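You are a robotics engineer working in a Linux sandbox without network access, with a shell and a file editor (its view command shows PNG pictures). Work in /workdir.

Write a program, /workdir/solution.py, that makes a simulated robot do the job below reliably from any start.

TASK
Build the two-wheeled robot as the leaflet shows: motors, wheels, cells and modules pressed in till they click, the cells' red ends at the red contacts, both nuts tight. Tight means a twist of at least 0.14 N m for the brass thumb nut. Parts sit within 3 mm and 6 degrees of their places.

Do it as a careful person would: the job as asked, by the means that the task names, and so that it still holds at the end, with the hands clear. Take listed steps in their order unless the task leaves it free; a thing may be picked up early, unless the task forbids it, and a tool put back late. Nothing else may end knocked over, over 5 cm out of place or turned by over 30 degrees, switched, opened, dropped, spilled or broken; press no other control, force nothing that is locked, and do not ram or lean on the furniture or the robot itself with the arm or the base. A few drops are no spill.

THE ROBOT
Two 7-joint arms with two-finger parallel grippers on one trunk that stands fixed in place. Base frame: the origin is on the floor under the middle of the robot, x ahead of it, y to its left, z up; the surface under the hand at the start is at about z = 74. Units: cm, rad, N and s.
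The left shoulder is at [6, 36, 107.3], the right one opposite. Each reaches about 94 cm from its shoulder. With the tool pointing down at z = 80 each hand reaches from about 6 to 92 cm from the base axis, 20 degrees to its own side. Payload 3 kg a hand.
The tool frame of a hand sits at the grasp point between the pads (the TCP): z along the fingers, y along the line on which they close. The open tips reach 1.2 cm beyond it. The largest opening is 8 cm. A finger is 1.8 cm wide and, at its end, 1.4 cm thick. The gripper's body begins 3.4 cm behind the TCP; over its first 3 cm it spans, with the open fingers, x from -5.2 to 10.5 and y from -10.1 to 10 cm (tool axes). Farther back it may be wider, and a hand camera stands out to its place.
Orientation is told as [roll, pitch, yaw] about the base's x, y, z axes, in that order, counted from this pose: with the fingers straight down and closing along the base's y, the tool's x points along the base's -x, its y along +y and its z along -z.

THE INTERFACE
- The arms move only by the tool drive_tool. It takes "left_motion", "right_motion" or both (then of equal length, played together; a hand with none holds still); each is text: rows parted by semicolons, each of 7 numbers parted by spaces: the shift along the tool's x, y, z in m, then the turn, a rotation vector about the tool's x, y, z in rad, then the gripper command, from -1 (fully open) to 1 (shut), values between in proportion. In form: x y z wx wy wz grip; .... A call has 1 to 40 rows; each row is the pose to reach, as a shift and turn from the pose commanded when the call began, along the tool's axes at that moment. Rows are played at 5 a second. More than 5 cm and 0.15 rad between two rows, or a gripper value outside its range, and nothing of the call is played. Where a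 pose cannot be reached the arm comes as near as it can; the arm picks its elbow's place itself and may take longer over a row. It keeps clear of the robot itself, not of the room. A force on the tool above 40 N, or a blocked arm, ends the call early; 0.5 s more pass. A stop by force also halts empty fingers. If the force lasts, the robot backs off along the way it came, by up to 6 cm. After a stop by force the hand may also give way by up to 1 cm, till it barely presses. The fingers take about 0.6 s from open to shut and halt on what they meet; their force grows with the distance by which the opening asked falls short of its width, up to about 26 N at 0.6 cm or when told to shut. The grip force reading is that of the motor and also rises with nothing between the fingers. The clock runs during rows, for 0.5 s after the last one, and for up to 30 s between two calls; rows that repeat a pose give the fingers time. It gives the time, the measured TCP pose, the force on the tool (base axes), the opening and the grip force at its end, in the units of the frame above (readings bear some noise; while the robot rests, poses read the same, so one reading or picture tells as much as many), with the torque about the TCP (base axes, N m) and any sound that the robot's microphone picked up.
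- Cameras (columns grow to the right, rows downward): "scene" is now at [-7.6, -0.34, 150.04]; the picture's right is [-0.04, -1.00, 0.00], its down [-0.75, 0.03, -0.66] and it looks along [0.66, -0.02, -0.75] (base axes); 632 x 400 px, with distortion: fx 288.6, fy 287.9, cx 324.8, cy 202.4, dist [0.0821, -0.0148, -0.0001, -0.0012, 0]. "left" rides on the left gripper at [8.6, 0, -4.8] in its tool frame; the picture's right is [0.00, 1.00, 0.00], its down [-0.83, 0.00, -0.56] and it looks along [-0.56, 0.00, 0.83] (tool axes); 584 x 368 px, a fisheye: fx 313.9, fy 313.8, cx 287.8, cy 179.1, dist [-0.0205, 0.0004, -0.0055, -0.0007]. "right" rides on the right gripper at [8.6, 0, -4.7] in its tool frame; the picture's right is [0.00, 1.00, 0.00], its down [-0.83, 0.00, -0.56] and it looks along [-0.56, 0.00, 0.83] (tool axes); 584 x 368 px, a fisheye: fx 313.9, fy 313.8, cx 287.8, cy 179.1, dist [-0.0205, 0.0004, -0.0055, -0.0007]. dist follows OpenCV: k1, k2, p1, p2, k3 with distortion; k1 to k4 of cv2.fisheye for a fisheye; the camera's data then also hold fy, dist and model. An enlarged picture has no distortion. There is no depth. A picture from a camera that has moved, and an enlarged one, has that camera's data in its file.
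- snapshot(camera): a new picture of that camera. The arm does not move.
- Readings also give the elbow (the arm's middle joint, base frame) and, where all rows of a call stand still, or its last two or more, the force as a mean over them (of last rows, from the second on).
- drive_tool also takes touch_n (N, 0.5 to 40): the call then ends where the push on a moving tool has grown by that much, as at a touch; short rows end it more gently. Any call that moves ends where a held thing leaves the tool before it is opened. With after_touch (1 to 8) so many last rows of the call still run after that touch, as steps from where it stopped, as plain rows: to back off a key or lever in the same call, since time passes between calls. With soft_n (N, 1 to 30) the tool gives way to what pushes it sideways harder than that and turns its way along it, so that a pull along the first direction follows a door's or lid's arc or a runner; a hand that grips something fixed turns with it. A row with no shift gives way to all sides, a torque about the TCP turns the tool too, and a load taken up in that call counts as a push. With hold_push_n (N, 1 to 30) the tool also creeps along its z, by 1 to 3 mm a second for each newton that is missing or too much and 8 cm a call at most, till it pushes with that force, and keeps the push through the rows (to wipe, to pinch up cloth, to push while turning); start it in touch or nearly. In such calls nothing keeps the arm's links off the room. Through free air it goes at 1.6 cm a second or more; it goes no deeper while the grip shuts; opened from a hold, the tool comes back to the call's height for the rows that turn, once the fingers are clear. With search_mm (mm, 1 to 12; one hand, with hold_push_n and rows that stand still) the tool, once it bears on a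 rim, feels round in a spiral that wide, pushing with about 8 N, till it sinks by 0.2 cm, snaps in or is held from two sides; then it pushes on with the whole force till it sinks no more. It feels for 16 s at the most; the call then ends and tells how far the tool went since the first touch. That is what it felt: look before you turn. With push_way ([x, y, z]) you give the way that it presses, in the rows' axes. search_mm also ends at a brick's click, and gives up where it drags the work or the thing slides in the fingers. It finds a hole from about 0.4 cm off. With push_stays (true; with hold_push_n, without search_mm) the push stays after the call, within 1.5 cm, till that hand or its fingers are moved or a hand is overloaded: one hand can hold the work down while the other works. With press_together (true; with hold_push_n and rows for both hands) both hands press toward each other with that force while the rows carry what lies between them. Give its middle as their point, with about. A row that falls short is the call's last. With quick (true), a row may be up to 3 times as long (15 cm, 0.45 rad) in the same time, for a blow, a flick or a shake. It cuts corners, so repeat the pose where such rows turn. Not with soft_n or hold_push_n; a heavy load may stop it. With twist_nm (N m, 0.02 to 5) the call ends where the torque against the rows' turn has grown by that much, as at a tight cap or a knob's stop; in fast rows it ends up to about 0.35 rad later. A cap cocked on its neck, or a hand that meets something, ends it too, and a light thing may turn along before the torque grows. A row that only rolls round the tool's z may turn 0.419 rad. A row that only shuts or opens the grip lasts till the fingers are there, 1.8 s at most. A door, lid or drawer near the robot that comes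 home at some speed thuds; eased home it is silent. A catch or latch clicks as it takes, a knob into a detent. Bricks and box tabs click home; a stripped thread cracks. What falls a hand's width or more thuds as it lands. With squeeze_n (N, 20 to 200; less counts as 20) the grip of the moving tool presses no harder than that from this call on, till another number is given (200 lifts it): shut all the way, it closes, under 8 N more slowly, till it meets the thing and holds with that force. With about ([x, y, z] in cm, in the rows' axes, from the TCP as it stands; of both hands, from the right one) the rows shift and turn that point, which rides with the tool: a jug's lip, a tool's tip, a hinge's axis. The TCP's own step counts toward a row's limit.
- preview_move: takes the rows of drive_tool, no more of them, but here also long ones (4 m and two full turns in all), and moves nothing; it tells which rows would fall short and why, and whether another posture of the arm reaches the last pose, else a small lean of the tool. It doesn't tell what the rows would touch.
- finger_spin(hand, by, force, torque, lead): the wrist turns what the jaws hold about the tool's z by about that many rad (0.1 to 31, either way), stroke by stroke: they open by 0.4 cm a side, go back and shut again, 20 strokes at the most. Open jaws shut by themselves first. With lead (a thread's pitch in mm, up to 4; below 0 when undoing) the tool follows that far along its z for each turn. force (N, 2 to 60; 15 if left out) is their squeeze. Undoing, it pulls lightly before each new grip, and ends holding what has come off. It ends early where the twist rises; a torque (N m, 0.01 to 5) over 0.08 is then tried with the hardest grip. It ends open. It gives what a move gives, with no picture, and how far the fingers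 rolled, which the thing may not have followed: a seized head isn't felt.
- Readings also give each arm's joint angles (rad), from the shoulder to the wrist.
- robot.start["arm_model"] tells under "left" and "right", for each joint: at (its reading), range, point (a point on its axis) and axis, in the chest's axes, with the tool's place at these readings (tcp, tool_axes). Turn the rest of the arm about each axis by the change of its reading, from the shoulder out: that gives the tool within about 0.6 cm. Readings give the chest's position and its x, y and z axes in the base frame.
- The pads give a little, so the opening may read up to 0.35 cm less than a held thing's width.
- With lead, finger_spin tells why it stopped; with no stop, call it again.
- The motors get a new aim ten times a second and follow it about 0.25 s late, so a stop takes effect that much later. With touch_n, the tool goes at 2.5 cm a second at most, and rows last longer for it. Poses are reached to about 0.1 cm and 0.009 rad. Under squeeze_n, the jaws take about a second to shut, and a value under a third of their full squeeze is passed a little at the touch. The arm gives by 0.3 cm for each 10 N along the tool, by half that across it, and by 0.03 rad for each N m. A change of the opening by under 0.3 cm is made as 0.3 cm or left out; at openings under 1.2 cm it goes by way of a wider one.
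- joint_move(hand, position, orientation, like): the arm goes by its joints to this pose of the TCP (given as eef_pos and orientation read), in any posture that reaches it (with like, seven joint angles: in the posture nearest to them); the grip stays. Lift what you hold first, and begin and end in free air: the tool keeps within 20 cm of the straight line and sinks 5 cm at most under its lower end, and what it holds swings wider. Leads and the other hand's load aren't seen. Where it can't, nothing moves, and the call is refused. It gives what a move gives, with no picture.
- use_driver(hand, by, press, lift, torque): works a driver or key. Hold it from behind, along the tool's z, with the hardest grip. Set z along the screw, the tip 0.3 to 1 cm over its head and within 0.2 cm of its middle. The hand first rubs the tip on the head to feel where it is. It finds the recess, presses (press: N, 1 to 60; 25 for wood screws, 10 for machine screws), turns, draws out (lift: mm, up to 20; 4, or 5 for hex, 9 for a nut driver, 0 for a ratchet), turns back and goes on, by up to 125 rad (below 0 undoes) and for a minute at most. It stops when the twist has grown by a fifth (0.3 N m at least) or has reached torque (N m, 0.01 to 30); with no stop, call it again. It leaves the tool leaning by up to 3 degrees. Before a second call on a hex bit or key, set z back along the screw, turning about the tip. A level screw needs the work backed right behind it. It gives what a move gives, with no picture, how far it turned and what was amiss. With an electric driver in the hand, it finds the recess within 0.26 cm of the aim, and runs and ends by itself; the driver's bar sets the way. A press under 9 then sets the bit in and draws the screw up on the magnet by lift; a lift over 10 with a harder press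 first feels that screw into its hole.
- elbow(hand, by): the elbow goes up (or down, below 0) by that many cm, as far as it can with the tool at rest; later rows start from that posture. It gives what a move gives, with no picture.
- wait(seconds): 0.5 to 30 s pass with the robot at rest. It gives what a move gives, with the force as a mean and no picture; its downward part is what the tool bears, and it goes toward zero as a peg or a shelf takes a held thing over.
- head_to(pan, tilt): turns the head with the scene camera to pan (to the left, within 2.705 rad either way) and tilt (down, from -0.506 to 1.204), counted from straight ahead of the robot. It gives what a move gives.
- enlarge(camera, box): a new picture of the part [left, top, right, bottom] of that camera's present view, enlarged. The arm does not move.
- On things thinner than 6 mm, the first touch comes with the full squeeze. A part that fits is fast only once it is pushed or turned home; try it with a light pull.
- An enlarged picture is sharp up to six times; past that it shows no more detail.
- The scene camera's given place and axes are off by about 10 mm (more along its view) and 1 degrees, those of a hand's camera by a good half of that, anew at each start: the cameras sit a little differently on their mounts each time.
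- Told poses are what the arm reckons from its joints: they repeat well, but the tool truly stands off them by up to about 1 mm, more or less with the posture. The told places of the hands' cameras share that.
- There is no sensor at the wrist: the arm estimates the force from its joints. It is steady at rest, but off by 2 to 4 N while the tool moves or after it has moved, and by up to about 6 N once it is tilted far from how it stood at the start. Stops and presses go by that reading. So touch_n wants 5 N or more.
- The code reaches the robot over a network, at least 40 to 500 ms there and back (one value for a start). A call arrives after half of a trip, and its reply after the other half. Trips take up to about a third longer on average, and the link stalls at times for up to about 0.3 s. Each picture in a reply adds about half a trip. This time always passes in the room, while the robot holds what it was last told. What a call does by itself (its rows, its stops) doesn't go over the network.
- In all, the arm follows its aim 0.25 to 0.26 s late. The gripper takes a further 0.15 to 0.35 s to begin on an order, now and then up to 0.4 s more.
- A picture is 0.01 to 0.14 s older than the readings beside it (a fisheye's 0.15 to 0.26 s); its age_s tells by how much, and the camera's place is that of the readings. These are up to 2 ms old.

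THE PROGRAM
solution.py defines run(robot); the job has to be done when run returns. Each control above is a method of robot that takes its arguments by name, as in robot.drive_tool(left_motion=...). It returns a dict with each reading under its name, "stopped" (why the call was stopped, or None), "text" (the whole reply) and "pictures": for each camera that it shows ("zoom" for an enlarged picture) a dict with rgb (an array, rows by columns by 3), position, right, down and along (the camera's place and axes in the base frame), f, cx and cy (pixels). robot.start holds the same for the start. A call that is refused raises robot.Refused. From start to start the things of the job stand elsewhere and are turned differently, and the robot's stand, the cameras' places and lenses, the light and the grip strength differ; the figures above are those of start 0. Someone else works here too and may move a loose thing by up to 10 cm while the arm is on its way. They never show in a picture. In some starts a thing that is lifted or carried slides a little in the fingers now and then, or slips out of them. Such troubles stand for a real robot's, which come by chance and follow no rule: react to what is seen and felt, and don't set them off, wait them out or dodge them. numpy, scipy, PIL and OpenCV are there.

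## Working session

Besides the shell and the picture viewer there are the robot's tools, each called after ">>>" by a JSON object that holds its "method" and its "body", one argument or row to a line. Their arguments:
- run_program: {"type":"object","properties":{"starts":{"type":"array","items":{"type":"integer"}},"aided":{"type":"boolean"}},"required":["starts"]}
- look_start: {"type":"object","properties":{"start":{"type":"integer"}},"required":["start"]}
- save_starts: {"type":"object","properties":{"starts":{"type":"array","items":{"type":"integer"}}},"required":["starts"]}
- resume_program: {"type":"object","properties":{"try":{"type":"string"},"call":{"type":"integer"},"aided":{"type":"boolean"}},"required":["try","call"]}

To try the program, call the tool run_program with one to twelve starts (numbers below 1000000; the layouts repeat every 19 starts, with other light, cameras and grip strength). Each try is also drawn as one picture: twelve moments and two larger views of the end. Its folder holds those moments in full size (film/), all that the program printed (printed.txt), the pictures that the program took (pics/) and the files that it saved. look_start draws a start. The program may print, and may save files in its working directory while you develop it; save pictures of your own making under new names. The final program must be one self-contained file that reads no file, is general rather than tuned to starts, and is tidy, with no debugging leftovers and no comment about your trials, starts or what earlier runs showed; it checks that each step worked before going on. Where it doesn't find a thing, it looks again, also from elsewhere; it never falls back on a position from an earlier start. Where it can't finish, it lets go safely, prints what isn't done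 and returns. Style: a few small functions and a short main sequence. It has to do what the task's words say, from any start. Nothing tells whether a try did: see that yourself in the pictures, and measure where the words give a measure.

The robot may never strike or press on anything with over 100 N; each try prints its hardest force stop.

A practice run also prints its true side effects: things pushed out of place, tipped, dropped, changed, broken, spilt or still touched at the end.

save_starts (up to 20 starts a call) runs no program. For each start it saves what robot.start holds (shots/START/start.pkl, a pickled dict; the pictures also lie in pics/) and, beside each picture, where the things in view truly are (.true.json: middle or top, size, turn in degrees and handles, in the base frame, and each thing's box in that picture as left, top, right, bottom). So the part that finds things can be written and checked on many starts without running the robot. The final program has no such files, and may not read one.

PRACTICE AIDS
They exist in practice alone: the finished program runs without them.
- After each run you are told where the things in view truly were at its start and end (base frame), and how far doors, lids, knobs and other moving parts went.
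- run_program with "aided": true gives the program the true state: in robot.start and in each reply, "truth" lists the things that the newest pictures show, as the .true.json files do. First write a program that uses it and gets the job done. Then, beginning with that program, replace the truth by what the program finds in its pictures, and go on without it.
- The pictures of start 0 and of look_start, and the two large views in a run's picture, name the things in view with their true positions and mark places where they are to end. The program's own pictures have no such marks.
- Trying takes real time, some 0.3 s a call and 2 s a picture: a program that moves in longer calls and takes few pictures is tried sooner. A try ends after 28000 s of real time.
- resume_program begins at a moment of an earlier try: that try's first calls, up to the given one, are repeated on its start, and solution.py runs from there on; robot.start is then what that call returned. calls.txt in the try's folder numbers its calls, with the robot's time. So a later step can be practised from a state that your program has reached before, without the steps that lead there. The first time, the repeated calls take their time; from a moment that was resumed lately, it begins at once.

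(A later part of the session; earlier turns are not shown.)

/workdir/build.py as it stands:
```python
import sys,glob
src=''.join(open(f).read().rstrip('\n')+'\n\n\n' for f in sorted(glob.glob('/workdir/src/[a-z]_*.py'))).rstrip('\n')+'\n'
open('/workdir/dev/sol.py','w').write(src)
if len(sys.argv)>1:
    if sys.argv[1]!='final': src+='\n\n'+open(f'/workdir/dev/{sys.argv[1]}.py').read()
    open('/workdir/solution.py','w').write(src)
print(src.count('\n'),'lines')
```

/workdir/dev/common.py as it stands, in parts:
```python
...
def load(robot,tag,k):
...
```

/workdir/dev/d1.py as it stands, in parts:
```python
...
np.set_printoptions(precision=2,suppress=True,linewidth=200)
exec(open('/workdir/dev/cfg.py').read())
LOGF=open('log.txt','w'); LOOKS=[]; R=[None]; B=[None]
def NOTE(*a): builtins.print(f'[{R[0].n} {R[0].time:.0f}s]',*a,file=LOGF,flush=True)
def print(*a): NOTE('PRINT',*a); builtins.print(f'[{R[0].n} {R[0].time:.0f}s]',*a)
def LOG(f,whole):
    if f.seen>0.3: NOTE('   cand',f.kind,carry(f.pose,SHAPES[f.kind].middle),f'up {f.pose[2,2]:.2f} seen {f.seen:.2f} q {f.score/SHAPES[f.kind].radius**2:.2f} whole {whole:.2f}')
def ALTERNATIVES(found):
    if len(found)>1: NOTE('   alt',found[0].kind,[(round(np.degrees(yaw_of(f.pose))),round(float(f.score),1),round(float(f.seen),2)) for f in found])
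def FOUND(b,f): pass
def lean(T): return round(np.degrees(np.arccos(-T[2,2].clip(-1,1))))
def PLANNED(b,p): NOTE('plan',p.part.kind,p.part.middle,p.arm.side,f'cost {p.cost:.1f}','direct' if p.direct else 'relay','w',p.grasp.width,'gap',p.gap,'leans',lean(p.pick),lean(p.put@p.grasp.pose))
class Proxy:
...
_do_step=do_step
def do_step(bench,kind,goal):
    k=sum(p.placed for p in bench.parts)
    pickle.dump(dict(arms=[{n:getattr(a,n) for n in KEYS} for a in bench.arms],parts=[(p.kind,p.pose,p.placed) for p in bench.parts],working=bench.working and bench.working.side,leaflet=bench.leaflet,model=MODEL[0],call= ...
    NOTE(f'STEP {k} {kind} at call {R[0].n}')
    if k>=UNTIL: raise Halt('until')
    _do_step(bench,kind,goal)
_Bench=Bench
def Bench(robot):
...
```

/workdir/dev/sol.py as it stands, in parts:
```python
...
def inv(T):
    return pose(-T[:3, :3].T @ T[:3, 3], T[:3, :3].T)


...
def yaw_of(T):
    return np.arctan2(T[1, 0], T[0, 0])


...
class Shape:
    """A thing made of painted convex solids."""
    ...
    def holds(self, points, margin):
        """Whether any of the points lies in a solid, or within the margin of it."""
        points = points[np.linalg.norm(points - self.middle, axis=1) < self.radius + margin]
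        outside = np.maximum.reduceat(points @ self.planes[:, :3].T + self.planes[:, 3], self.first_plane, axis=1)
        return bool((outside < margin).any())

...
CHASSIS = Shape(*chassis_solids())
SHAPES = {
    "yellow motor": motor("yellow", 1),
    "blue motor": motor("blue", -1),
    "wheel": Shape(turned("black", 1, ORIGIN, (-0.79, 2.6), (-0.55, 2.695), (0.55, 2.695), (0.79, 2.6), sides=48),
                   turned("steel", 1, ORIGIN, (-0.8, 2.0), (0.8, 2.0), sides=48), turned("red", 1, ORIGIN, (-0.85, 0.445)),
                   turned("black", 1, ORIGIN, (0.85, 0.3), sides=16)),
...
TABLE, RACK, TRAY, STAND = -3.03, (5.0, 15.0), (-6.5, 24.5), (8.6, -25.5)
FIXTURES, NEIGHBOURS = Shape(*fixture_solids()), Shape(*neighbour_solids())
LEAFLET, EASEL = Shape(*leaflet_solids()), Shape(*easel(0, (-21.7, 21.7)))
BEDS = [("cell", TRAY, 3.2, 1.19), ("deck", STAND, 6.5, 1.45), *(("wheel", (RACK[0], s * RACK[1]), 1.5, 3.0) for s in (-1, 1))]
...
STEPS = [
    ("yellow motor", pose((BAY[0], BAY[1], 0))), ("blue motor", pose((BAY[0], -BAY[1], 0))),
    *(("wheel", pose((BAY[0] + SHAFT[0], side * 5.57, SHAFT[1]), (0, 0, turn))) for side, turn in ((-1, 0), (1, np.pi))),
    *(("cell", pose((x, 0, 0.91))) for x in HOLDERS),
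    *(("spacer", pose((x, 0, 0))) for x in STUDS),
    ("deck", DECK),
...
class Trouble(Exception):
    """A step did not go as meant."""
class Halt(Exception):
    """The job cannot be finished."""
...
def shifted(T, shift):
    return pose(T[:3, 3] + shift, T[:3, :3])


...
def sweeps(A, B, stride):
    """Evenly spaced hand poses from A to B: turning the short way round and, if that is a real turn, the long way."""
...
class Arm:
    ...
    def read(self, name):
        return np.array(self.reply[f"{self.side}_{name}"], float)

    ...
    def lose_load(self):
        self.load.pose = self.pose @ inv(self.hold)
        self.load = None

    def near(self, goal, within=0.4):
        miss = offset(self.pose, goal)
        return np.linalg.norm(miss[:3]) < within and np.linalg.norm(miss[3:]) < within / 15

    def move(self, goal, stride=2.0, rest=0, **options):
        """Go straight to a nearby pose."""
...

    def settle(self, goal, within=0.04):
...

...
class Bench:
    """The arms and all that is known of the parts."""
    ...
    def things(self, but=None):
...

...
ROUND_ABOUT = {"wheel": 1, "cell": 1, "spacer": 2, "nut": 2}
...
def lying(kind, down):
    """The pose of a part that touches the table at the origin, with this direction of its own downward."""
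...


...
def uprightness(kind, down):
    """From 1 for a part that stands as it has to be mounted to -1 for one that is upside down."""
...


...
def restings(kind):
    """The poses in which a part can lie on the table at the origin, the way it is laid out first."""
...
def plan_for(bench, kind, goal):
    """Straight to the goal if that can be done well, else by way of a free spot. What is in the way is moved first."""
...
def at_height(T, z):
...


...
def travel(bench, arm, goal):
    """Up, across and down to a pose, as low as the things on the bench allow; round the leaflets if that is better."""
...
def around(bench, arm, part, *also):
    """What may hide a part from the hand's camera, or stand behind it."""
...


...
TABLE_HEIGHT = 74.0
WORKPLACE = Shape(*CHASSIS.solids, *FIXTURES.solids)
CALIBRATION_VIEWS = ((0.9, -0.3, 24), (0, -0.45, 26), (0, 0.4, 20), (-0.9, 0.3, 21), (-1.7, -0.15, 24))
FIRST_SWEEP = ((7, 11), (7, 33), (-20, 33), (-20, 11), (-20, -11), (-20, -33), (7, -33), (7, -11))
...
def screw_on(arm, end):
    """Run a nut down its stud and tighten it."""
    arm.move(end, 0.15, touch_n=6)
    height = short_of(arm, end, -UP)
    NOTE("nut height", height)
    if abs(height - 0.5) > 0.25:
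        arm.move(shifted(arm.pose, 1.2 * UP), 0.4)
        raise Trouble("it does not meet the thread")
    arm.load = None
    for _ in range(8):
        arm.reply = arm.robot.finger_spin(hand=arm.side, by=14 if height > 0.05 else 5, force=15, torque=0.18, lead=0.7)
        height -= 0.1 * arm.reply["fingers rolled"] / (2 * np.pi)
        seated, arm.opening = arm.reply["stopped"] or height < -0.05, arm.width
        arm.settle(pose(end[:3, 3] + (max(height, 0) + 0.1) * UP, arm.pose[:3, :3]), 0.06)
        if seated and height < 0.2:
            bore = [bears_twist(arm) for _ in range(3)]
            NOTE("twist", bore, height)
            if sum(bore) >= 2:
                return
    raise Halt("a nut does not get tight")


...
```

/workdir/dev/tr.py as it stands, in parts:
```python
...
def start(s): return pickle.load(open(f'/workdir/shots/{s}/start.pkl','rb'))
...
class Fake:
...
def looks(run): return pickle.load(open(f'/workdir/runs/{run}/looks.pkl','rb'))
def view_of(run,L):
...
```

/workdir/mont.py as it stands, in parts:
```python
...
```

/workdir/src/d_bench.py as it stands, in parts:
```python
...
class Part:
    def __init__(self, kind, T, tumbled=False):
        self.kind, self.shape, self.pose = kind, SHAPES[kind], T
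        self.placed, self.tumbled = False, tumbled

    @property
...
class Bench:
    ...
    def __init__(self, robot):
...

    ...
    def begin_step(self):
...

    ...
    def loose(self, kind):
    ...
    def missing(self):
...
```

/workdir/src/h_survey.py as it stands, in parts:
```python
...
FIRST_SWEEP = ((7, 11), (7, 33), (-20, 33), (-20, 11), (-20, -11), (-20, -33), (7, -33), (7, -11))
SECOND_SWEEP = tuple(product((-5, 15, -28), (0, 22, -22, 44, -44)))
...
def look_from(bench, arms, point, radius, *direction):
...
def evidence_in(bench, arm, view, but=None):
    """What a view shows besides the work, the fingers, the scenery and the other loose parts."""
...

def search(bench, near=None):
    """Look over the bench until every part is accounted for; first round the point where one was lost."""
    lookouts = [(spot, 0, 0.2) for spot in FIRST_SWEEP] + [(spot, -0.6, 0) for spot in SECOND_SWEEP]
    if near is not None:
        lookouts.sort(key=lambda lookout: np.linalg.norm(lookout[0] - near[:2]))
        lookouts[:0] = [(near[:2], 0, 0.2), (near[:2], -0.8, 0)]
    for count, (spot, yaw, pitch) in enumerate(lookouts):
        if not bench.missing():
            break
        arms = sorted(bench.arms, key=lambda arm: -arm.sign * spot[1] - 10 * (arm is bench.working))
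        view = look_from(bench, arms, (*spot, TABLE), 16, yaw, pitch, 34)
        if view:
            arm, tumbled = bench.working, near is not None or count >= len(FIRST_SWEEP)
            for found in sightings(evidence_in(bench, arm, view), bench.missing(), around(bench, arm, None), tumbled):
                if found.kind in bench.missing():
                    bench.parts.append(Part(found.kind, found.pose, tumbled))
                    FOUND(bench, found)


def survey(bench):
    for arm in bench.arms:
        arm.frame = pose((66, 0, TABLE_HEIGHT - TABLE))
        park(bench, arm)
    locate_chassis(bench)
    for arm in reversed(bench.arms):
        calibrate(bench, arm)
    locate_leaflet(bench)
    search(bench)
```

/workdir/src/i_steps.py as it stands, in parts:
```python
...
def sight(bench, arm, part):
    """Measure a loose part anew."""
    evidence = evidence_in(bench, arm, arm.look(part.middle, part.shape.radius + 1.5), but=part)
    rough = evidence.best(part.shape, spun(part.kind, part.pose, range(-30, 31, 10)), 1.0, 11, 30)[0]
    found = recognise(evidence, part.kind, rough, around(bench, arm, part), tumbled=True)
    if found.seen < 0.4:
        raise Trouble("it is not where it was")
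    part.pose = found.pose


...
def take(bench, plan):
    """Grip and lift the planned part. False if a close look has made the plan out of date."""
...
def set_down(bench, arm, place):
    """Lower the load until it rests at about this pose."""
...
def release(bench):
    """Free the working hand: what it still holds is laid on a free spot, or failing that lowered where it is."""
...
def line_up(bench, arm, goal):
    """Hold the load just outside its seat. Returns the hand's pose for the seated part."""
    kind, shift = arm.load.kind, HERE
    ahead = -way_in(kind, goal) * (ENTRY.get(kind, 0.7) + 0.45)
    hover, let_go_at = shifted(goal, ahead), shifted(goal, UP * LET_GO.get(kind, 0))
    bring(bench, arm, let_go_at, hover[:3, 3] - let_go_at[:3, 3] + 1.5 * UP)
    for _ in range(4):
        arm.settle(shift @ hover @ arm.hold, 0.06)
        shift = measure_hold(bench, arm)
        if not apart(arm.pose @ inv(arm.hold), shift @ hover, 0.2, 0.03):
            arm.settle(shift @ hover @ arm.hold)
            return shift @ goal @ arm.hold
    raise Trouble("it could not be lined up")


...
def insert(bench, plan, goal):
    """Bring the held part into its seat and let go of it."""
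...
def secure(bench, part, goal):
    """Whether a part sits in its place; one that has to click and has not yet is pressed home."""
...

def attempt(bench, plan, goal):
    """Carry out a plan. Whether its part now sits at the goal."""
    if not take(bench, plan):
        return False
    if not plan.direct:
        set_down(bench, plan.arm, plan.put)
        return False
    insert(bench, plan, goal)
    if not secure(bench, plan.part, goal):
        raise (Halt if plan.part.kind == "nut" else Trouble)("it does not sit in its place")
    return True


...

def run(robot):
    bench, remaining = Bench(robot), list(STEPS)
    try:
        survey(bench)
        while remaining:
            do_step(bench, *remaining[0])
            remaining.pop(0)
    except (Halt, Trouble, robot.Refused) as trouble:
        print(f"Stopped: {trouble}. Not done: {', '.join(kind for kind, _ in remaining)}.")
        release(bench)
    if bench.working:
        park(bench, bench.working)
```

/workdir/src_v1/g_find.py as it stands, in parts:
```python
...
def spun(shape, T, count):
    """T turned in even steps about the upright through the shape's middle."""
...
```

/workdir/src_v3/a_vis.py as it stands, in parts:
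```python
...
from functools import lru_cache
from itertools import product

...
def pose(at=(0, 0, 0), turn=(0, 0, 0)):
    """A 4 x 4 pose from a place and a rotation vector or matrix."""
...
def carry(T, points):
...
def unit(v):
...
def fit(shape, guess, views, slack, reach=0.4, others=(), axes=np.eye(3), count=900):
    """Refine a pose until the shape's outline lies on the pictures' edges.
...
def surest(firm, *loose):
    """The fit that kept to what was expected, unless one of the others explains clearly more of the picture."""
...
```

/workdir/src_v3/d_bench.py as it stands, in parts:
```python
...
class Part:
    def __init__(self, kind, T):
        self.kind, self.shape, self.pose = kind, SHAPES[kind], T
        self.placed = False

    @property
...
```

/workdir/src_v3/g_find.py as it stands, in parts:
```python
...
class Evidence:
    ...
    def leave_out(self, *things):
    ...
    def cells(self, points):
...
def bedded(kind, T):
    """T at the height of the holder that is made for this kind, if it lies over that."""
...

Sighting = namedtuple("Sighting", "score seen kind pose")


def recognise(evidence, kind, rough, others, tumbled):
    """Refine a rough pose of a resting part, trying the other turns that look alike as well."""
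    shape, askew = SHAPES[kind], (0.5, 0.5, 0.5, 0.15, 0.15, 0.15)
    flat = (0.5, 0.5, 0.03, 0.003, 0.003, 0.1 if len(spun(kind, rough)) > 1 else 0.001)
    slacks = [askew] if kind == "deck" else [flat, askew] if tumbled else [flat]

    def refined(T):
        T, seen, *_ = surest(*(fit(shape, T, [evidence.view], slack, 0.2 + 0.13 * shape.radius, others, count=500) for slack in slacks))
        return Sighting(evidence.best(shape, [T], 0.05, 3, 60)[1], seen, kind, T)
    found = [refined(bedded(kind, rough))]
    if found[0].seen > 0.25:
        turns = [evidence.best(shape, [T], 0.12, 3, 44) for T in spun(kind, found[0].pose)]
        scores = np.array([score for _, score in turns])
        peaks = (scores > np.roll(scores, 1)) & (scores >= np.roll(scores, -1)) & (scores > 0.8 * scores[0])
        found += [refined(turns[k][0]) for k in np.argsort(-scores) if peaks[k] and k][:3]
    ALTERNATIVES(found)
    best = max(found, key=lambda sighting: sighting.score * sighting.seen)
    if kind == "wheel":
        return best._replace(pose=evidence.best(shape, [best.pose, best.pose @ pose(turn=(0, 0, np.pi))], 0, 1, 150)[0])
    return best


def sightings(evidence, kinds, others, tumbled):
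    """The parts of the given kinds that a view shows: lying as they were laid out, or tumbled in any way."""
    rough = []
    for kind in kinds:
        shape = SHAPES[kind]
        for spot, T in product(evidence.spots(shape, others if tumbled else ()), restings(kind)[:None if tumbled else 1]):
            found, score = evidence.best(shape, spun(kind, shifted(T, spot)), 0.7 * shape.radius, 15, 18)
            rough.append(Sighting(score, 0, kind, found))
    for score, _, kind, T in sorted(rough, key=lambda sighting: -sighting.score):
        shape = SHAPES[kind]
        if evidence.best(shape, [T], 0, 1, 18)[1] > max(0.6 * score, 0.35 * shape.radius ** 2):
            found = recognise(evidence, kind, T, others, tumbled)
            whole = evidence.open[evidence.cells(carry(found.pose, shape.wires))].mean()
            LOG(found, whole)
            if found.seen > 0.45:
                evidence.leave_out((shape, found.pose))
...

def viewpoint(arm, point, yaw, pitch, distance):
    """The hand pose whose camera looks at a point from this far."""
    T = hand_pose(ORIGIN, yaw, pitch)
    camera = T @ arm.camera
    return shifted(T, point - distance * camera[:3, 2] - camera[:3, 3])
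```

```bash
cd /workdir; python - <<'E'
p='src/d_bench.py'; s=open(p).read()
s=s.replace('''    def __init__(self, kind, T, tumbled=False):
        self.kind, self.shape, self.pose = kind, SHAPES[kind], T
        self.placed, self.tumbled = False, tumbled
''','''    def __init__(self, kind, T):
        self.kind, self.shape, self.pose = kind, SHAPES[kind], T
        self.placed = False
''')
open(p,'w').write(s)

p='src/g_find.py'; s=open(p).read()
old=s[s.index('Sighting = namedtuple'):s.index('def viewpoint')]
new='''Sighting = namedtuple("Sighting", "score seen kind pose")


def merit(sighting):
    return sighting.score * sighting.seen


def recognise(evidence, kind, rough, others, maybe_askew):
    """Refine a rough pose of a resting part, trying the other turns that look alike as well."""
    shape, askew = SHAPES[kind], (0.5, 0.5, 0.5, 0.15, 0.15, 0.15)
    flat = (0.5, 0.5, 0.03, 0.003, 0.003, 0.1 if len(spun(kind, rough)) > 1 else 0.001)
    slacks = [askew] if kind == "deck" else [flat, askew] if maybe_askew else [flat]

    def refined(T):
        T, seen, *_ = surest(*(fit(shape, T, [evidence.view], slack, 0.2 + 0.13 * shape.radius, others, count=500) for slack in slacks))
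        return Sighting(evidence.best(shape, [T], 0.05, 3, 60)[1], seen, kind, T)
    found = [refined(bedded(kind, rough))]
    if found[0].seen > 0.25:
        turns = [evidence.best(shape, [T], 0.12, 3, 44) for T in spun(kind, found[0].pose)]
        scores = np.array([score for _, score in turns])
        peaks = (scores > np.roll(scores, 1)) & (scores >= np.roll(scores, -1)) & (scores > 0.8 * scores[0])
        found += [refined(turns[k][0]) for k in np.argsort(-scores) if peaks[k] and k][:3]
    ALTERNATIVES(found)
    best = max(found, key=merit)
    if kind == "wheel":
        return best._replace(pose=evidence.best(shape, [best.pose, best.pose @ pose(turn=(0, 0, np.pi))], 0, 1, 150)[0])
    return best


def rough_sightings(evidence, kind, spots, poses, count):
    """For each spot and each way to lie: the likeliest pose near it. The best come first."""
    shape = SHAPES[kind]
    found = [evidence.best(shape, spun(kind, shifted(T, spot)), 0.7 * shape.radius, 15, count) for spot, T in product(spots, poses)]
    return sorted((Sighting(score, 0, kind, T) for T, score in found), key=lambda sighting: -sighting.score)


def suspects(evidence, kinds, supports, tumbled):
    """Rough sightings of the given kinds, best first. What is left out of the evidence meanwhile is passed over."""
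    rough = [sighting for kind in kinds for sighting in
             rough_sightings(evidence, kind, evidence.spots(SHAPES[kind], supports), restings(kind)[:None if tumbled else 1], 18)]
    for sighting in sorted(rough, key=lambda sighting: -sighting.score):
        shape = SHAPES[sighting.kind]
        if evidence.best(shape, [sighting.pose], 0, 1, 18)[1] > max(0.6 * sighting.score, 0.3 * shape.radius ** 2):
            yield sighting


def laid_out(evidence, kinds, others):
    """The parts of the given kinds that a view shows whole, lying the way they are laid out."""
    for _, _, kind, T in suspects(evidence, kinds, (), tumbled=False):
        shape, found = SHAPES[kind], recognise(evidence, kind, T, others, maybe_askew=False)
        whole = evidence.open[evidence.cells(carry(found.pose, shape.wires))].mean()
        LOG(found, whole)
        if found.seen > 0.45:
            evidence.leave_out((shape, found.pose))
            if whole > 0.85:
                yield found


def tilts(kind):
    """Poses of a part at the origin with all sorts of sides downward."""
    axis = 2 if kind == "buzzer" else ROUND_ABOUT.get(kind)
    downs = [unit(np.array(way)) for way in product((-1, 0, 1), repeat=3) if any(way)]
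    if axis:
        downs = [np.roll((np.cos(angle), np.sin(angle), 0), axis) for angle in np.radians(range(15, 180, 30))]
    return [lying(kind, down) for down in downs]


def fallen(evidence, kind, near, others):
    """The best sighting of a part that may lie any way round, or lean on something, about where the rough pose has it."""
    shape, best = SHAPES[kind], Sighting(0, 0, kind, near)
    spots = [(*carry(near, shape.middle)[:2], carry(near, shape.points)[:, 2].min() - TABLE)]
    spots += [(*spot[:2], 0) for spot in spots if spot[2] > 0.3]
    for poses in (restings(kind), tilts(kind)):
        if best.seen < 0.6:
            rough = rough_sightings(evidence, kind, spots, poses, 30)[:5]
            best = max(best, *(recognise(evidence, kind, sighting.pose, others, maybe_askew=True) for sighting in rough), key=merit)
    LOG(best, -1)
    return best


'''
s=s.replace(old,new); open(p,'w').write(s)

p='src/h_survey.py'; s=open(p).read()
old=s[s.index('def search('):s.index('def survey(')]
new='''def arms_for(bench, point):
    return sorted(bench.arms, key=lambda arm: -arm.sign * point[1] - 10 * (arm is bench.working))


def inspect(bench, suspect):
    """Look at a rough sighting from close by, from a second side if need be. The best that is seen there, or None."""
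    kind, best = suspect.kind, suspect
    middle = carry(suspect.pose, SHAPES[kind].middle)
    for yaw in (0, -1.2, 0.9):
        view = best.seen < 0.55 and look_from(bench, arms_for(bench, middle), middle, SHAPES[kind].radius + 3, yaw, 0.1, 20)
        if view:
            found = fallen(evidence_in(bench, bench.working, view), kind, suspect.pose, around(bench, bench.working, None))
            best = max(best, found, key=lambda sighting: sighting.seen)
            if merit(found) < 0.1 * SHAPES[kind].radius ** 2:
                break
    return best if best.seen > 0.42 else None


def search(bench, near=None):
    """Look over the bench until every part is accounted for; first round the point where one was lost."""
    lookouts = [(spot, 0, 0.2) for spot in FIRST_SWEEP] + [(spot, -0.6, 0) for spot in SECOND_SWEEP]
    if near is not None:
        lookouts.sort(key=lambda lookout: np.linalg.norm(lookout[0] - near[:2]))
        lookouts[:0] = [(near[:2], 0, 0.2), (near[:2], -0.8, 0)]
    for count, (spot, yaw, pitch) in enumerate(lookouts):
        view = bench.missing() and look_from(bench, arms_for(bench, spot), (*spot, TABLE), 16, yaw, pitch, 34)
        if not view:
            continue
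        evidence, others = evidence_in(bench, bench.working, view), around(bench, bench.working, None)
        if near is None and count < len(FIRST_SWEEP):
            for found in laid_out(evidence, bench.missing(), others):
                bench.add(found)
        else:
            for suspect in islice(suspects(evidence, bench.missing(), others, tumbled=True), 3):
                evidence.leave_out((SHAPES[suspect.kind], suspect.pose))
                bench.add(suspect.kind in bench.missing() and inspect(bench, suspect))


'''
s=s.replace(old,new); open(p,'w').write(s)
p='src/a_vis.py'; s=open(p).read()
s=s.replace("from itertools import product","from itertools import islice, product"); open(p,'w').write(s)
p='src/d_bench.py'; s=open(p).read()
s=s.rstrip('\n')+'''

    def add(self, sighting):
        if sighting and sighting.kind in self.missing():
            self.parts.append(Part(sighting.kind, sighting.pose))
'''
open(p,'w').write(s)

p='src/i_steps.py'; s=open(p).read()
s=s.replace("around(bench, arm, part), tumbled=True)","around(bench, arm, part), maybe_askew=True)")
s=s.replace('''    for _ in range(4):
        arm.settle(shift @ hover @ arm.hold, 0.06)
''','''    if not arm.move(hover @ arm.hold, 0.5, touch_n=10):
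        raise Trouble("something is in its way")
    for _ in range(4):
        arm.settle(shift @ hover @ arm.hold, 0.06)
''')
old=s[s.index('def attempt('):s.index('def run(')]
new='''def find_again(bench, part):
    bench.parts.remove(part)
    search(bench, part.middle)


def attempt(bench, plan, goal):
    """Carry out a plan. Whether its part now sits at the goal."""
    if not take(bench, plan):
        return False
    if not plan.direct:
        set_down(bench, plan.arm, plan.put)
        if uprightness(plan.part.kind, -plan.put[2, :3]) < 0.999:
            find_again(bench, plan.part)
        return False
    insert(bench, plan, goal)
    if not secure(bench, plan.part, goal):
        raise (Halt if plan.part.kind == "nut" else Trouble)("it does not sit in its place")
    return True


def recover(bench, plan, goal):
    """Free the hand and find the plan's part again, or all loose parts if things keep going wrong. Whether it is at its goal after all."""
    release(bench)
    if plan and plan.direct and np.linalg.norm(plan.part.pose[:3, 3] - goal[:3, 3]) < 8 and secure(bench, plan.part, goal):
        return True
    if plan and (bench.failures["left"] + bench.failures["right"]) % 3:
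        find_again(bench, plan.part)
    else:
        bench.parts = [part for part in bench.parts if part.placed]
        search(bench)
    return False


def do_step(bench, kind, goal):
    """Get one part to its place, starting afresh whenever something goes wrong."""
    bench.begin_step()
    plan, troubled = None, False
    for _ in range(20):
        try:
            if troubled and recover(bench, plan, goal):
                break
            plan, troubled = plan_for(bench, kind, goal), False
            if plan is None:
                raise Trouble("no hand finds room to take it" if bench.loose(kind) else "it is not found")
            PLANNED(bench, plan)
            if attempt(bench, plan, goal):
                break
        except Trouble as trouble:
            print(f"{kind}: {trouble}")
            bench.failures.update((plan.arm.side, id(plan.grasp)) if plan else ())
            troubled = True
    else:
        raise Halt(f"the {kind} could not be mounted")
    plan.part.pose, plan.part.placed = goal, True


'''
s=s.replace(old,new); open(p,'w').write(s)
E
grep -n "FOUND" src/*.py; grep -n -B12 -A8 'no hand finds' runs/022_start3/log.txt | cut -c1-170 | tail -24
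```

```text
143-[374 959s]       {'touch_n': 6} pos [67.19, -5.97, 83.06] F [2.0, -1.5, 0.1] w 2.01 | touch8 | 
144-[374 959s] nut height 0.6800630436989845
145-[375 1009s]      finger_spin {'hand': 'left', 'by': 14, 'force': 15, 'torque': 0.18, 'lead': 0.7} pos [67.37, -6.07, 82.8] F [1.1, -0.1, 1.5] w 3.27 |  | fingers roll
146-[380 1066s]      finger_spin {'hand': 'left', 'by': 14, 'force': 15, 'torque': 0.18, 'lead': 0.7} pos [67.41, -6.02, 82.82] F [-0.1, -0.8, 0.8] w 3.27 |  | fingers ro
147-[382 1122s]      finger_spin {'hand': 'left', 'by': 14, 'force': 15, 'torque': 0.18, 'lead': 0.7} pos [67.36, -6.02, 82.57] F [1.0, -1.1, 2.4] w 3.34 | the twist at t
148-[387 1129s]       {'twist_nm': 0.18000000000000002} pos [67.25, -6.05, 82.55] F [1.4, -1.8, 1.8] w 2.01 | stopped in row 3 (left hand): the torque grew by the amount 
149-[392 1138s]       {'twist_nm': 0.18000000000000002} pos [67.29, -6.0, 82.63] F [0.4, -1.5, 2.2] w 2.05 | stopped in row 3 (left hand): the torque grew by the amount a
150-[397 1146s]       {'twist_nm': 0.18000000000000002} pos [67.34, -5.98, 82.51] F [1.0, -3.3, 0.9] w 2.05 | stopped in row 2 (left hand): the torque grew by the amount 
151-[400 1151s] twist [True, True, True] 0.07560848533027517
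152-[403 1155s]      meas nut [-0.07  0.01 -0.01  0.   -0.02 -0.02] seen 0.49 sup 262 work [-0.1   0.09  0.02 -0.17] 
153-[403 1155s] check nut [ 0.03 -0.08 -0.03 -0.03  0.01  0.15] 0.49 False
154-[403 1155s] STEP 11 screen at call 403
155:[403 1155s] PRINT screen: no hand finds room to take it
156-[407 1166s]    alt buzzer [(154, 6.1, 0.76), (73, 5.7, 0.62), (-124, 5.7, 0.62), (47, 5.7, 0.61)]
157-[407 1166s]    cand buzzer [14.4  -1.98 -2.13] up 1.00 seen 0.76 q 2.52 whole 1.00
158-[407 1166s]    cand screen [11.36 -7.37 -2.43] up 1.00 seen 0.54 q 0.33 whole 0.33
159-[416 1189s]    cand sensor [-6.36 -9.66 -2.33] up -0.00 seen 0.73 q 3.49 whole 1.00
160-[416 1189s]    cand controller [-20.44 -26.76  -2.4 ] up 1.00 seen 0.77 q 1.79 whole 0.76
161-[416 1189s]    alt driver [(-16, 7.5, 0.65), (163, 6.0, 0.62)]
162-[416 1189s]    cand driver [-12.7  -21.71  -2.06] up 1.00 seen 0.65 q 2.07 whole 1.00
163-[418 1194s]    cand controller [-20.49 -26.72  -2.4 ] up 1.00 seen 0.77 q 2.39 whole 1.00
```

```bash
cd /workdir; python build.py; cd dev; cat >> tr.py <<'E'
def bench_at(run,k,rep=None):
    S=pickle.load(open(f'/workdir/runs/{run}/st_{k}.pkl','rb')); st=dict(rep or start(int(run.split('start')[-1])%19)); st['arm_model']=S['model']
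    st['pictures']={s:a['lens'] for s,a in zip(('left','right'),S['arms'])}
    b=Bench(Fake(st)); b.leaflet=S['leaflet']
    for a,d in zip(b.arms,S['arms']):
        a.__dict__.update(d)
        if a.side==S['working']: b.working=a
    for kind,T,p in S['parts']: b.parts.append(Part(kind,T)); b.parts[-1].placed=p
    return b
def lean(T): return round(np.degrees(np.arccos(-T[2,2].clip(-1,1))))
def say(p): return p and f"{p.part.kind} {p.part.middle.round(1)} {p.arm.side} cost {p.cost:.1f} {'direct' if p.direct else 'relay'} w{p.grasp.width} gc{p.grasp.cost:.1f} gap{p.gap} leans {lean(p.pick)} {lean(p.put@p.grasp.pose)}"
E
cat > t9.py <<'E'
from tr import *
b=bench_at('022_start3',11); t=time.time(); print(say(plan_for(b,*STEPS[11])),time.time()-t, b.leaflet[:3,3])
print([(p.kind,p.middle.round(1)) for p in b.parts if not p.placed])
b=bench_at('022_start5',3); print(say(plan_for(b,*STEPS[3])))
E
python t9.py; grep 'plan screen' ../runs/022_start3/log.txt; cat t_plan.py
```

```text
1685 lines
None 0.7808470726013184 [21.054  0.619 -0.   ]
[('buzzer', array([14.4, -2. , -2.1])), ('sensor', array([-6.4, -9.7, -2.3])), ('driver', array([-12.8, -21.7,  -2.1])), ('screen', array([-8.1, -0.6, -2.4])), ('controller', array([-20.4, -26.7,  -2.4]))]
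spacer [-3.6  7.8 -1.6] left cost 4.5 relay w1.4 gc0.0 gap0.6 leans 0 0
[422 1202s] plan screen [11.4  -7.84 -2.42] right cost 3.9 relay w 2.7 gap 0.6 leans 0 0
[437 1238s] plan screen [-20.     6.    -2.42] right cost 2.2 direct w 2.7 gap 0.6 leans 0 0
from tr import *
for s in map(int,sys.argv[1:]):
    b=bench_of(s); out=[]; t0=time.time()
    for kind,goal in STEPS:
        for k in range(3):
            p=plan_for(b,kind,goal)
            if p is None: q=b.loose(kind)[0]; out.append(kind+f':NONE{q.pose[:2,3].round()}'); q.pose=goal; q.placed=True; break
            b.working=p.arm; put=p.put@p.grasp.pose; le=lambda T:int(round(np.degrees(np.arccos(-T[2,2].clip(-1,1)))))
            if p.cost>2.5 or le(p.pick)+le(put): out.append(f"{kind[:6]}{'' if p.direct else '~'}:{p.arm.side[0].upper()}{p.cost:.1f}"+(f"({le(p.pick)},{le(put)})" if le(p.pick)+le(put) else ''))
            p.part.pose=goal if p.direct else p.put
            if p.direct: p.part.placed=True; break
    print(s,f'{time.time()-t0:.0f}s',' '.join(out),flush=True)
```

```bash
cd /workdir; grep -h 'cand screen' runs/022_start3/log.txt | cut -c1-120; cat runs/022_start*/log.txt | grep ' cand ' | sed -E 's/.*cand ([a-z ]*) \[.*seen ([0-9.]*) q ([-0-9.]*) whole ([0-9.]*)/\1:\2:\3:\4/' | awk -F: '$2>0.45 && $4>0.85 {k=$1; n[k]++; if(!(k in m)||$3<m[k]){m2[k]=m[k]; m[k]=$3} else if(m2[k]==""||$3<m2[k]) m2[k]=$3; if(!(k in s)||$2<s[k]) s[k]=$2} END{for(k in n) print k,n[k],"minq",m[k],m2[k],"minseen",s[k]}'; grep -h 'nut height' runs/022_start*/log.txt | awk '{printf "%.2f ",$5}'
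```

```text
[33 85s]    cand screen [11.29 -7.3  -2.43] up 1.00 seen 0.47 q 0.41 whole 0.40
[42 114s]    cand screen [-8.09 -0.63 -2.42] up 1.00 seen 0.54 q 0.06 whole 1.00
[42 114s]    cand screen [-8.09  1.85 -2.42] up 1.00 seen 0.56 q 0.24 whole 0.65
[407 1166s]    cand screen [11.36 -7.37 -2.43] up 1.00 seen 0.54 q 0.33 whole 0.33
[422 1202s]    cand screen [11.4  -7.84 -2.42] up 1.00 seen 0.80 q 3.83 whole 1.00
spacer 28 minq 0.40 0.41 minseen 0.66
driver 17 minq 1.59 1.67 minseen 0.51
screen 16 minq 0.06 2.77 minseen 0.54
nut 30 minq 0.36 0.38 minseen 0.56
wheel 30 minq 0.52 0.53 minseen 0.57
cell 36 minq 2.14 2.23 minseen 0.71
yellow motor 10 minq 1.48 1.51 minseen 0.64
deck 17 minq 2.40 3.30 minseen 0.57
sensor 17 minq 3.18 3.19 minseen 0.70
controller 16 minq 1.65 1.65 minseen 0.69
blue motor 8 minq 1.77 1.90 minseen 0.69
buzzer 16 minq 1.48 1.49 minseen 0.66
0.60 0.58 0.57 0.68 0.56 0.71 0.62 0.52 0.56 0.60 0.58 0.57 
```

```bash
cd /workdir; python - <<'E'
p='src/g_find.py'; s=open(p).read()
s=s.replace("        if found.seen > 0.45:\n            evidence.leave_out","        if found.seen > 0.45 and plausible(found):\n            evidence.leave_out")
s=s.replace('''def recognise(''','''def plausible(sighting):
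    """Whether the picture's colours bear a sighting out, and it lies outside the solid things."""
    shape = SHAPES[sighting.kind]
    return sighting.score > 0.2 * shape.radius ** 2 and not WORKPLACE.holds(carry(sighting.pose, [shape.middle]), -0.2)


def recognise(''')
s=s.replace('''            best = max(best, *(recognise(evidence, kind, sighting.pose, others, maybe_askew=True) for sighting in rough), key=merit)
''','''            best = max([best, *filter(plausible, (recognise(evidence, kind, T, others, maybe_askew=True) for *_, T in rough))], key=merit)
''')
open(p,'w').write(s)
p='src/h_survey.py'; s=open(p).read()
s=s.replace("WORKPLACE = Shape(*CHASSIS.solids, *FIXTURES.solids)\n","")
s=s.replace("            if merit(found) < 0.1 * SHAPES[kind].radius ** 2:\n","            if not best.seen:\n")
open(p,'w').write(s)
p='src/b_kit.py'; s=open(p).read()
s=s.replace("LEAFLET, EASEL =","WORKPLACE = Shape(*CHASSIS.solids, *FIXTURES.solids)\nLEAFLET, EASEL =")
open(p,'w').write(s)
p='src/i_steps.py'; s=open(p).read()
s=s.replace("if abs(height - 0.5) > 0.25:","if abs(height - 0.6) > 0.3:")
open(p,'w').write(s)
p='dev/d1.py'; s=open(p).read()
s=s.replace('''def LOG(f,whole):
''','''TNAME={'yellow motor':'yellow','blue motor':'blue','wheel':'wheel','cell':'cell','spacer':'spacer','deck':'deck','nut':'nut','screen':'screen','driver':'driver m','buzzer':'buzzer','sensor':'sensor','controller':'controller'}
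def TRUTH(kind,at):
    th=R[0].last.get('truth'); th=(th.get('things') if isinstance(th,dict) else th) or []
    c=[(carry(inv(B[0].working.frame),t['centre']),t) for t in th if TNAME[kind] in t['name']]
    if not c: return 'no truth'
    m,t=min(c,key=lambda c:np.linalg.norm(c[0]-at)); return f"truth {m} tilt {t.get('tilt')} yaw {t.get('yaw')}"
def LOG(f,whole):
    if whole<0:
        m=carry(f.pose,SHAPES[f.kind].middle); NOTE('   FALLEN',f.kind,m,'up',f.pose[2,:3],f'yaw {np.degrees(yaw_of(f.pose)):.0f} seen {f.seen:.2f} q {f.score/SHAPES[f.kind].radius**2:.2f}',TRUTH(f.kind,m)); return
''')
s=s.replace("def ALTERNATIVES(found):\n    if len(found)>1:","def ALTERNATIVES(found):\n    if len(found)>1 and sys._getframe(2).f_code.co_name in('sight','laid_out'):")
s=s.replace("def PLANNED(b,p): NOTE('plan',p.part.kind,p.part.middle,","def PLANNED(b,p): NOTE('plan',p.part.kind,p.part.middle,p.part.pose[2,:3],f'gc {p.grasp.cost:.1f}',")
s=s.replace('''    _do_step(bench,kind,goal)
_Bench''','''    DROPS[0]=CHAOS and RNG.random()<CHAOS
    try: _do_step(bench,kind,goal)
    except Halt as h:
        if not CHAOS or kind in('spacer','deck','yellow motor','blue motor'): raise
        print('SKIPPED',kind,h); release(bench)
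        for p in bench.loose(kind)[:1]: bench.parts.remove(p)
        p=Part(kind,goal); p.placed=True; bench.parts.append(p)
DROPS=[False]; RNG=np.random.default_rng(); _bring=bring
def bring(bench,arm,place,short):
    if DROPS[0]:
        DROPS[0]=False; u=RNG.random(); A,G=arm.pose,shifted(place@arm.hold,short); f=RNG.uniform(0.2,0.8) if u<0.7 else RNG.uniform(0.85,1)
        path=next(sweeps(A,G,2.5)); T=at_height(path[int(f*(len(path)-1))],max(G[2,3],7.5)+0.5)
        if u<0.35: T=T@pose(turn=(0,RNG.uniform(-0.6,0.6),0))
        travel(bench,arm,T); NOTE('DROP',arm.load.kind,f'u {u:.2f} f {f:.2f}',T[:3,3])
        arm.lose_load(); arm.opening=min(8,arm.width+1.5)
        arm.move(shifted(T,unit((G[:3,3]-A[:3,3])*(1,1,0))*(5 if u<0.7 else 0.5)),1.7)
        raise Trouble('dropped on purpose')
    _bring(bench,arm,place,short)
_Bench''')
open(p,'w').write(s)
open('dev/cfg.py','w').write("FROM=None; UNTIL=16; MAXCALLS=2500; CHAOS=0.8\n")
E
python build.py d1; cd dev; cat > t10.py <<'E'
from tr import *
import sol
# offline check of the new search pieces on old views
for run,by in (('022_start7','search'),('022_start9','search')):
    D=looks(run); Ls=[L for L in D['looks'] if L['by']=='look_from' and L['call']>50][:2]
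    for L in Ls:
        v=view_of(run,L); b=bench_at(run,0); b.parts=[Part(k,T) for k,T,p in L['parts']]
        for q,(k,T,p) in zip(b.parts,L['parts']): q.placed=p
        class A: width=L['width']; pose=L['hand']
        t=time.time(); ev=evidence_in(b,A,v); ot=around(b,A,None)
        for s in islice(suspects(ev,b.missing(),ot,True),1):
            print(run,L['call'],s.kind,s.pose[:3,3],s.pose[2,:3],s.score,time.time()-t)
            f=fallen(ev,s.kind,s.pose,ot); print(f.seen,f.pose[:3,3],f.pose[2,:3],time.time()-t)
E
python t10.py
```

```text
1799 lines
022_start7 56 yellow motor [-21.785  10.724  -0.83 ] [-0.  0. -1.] 27.361214146069624 0.9909012317657471
0.7260174336633259 [-21.922  10.74   -3.042] [ 0.    -0.001  1.   ] 2.81972336769104
022_start9 77 yellow motor [-24.501  -2.397  -3.03 ] [0. 0. 1.] 27.322048537310465 0.8692834377288818
0.71004950581597 [-24.287  -2.362  -3.042] [-0.  0.  1.] 2.0998785495758057
022_start9 179 wheel [-23.098  -2.97   -0.335] [0. 0. 1.] 28.66814585797186 0.22225022315979004
0.8227826958509047 [-22.976  -2.915  -0.363] [0. 0. 1.] 1.0347578525543213
```

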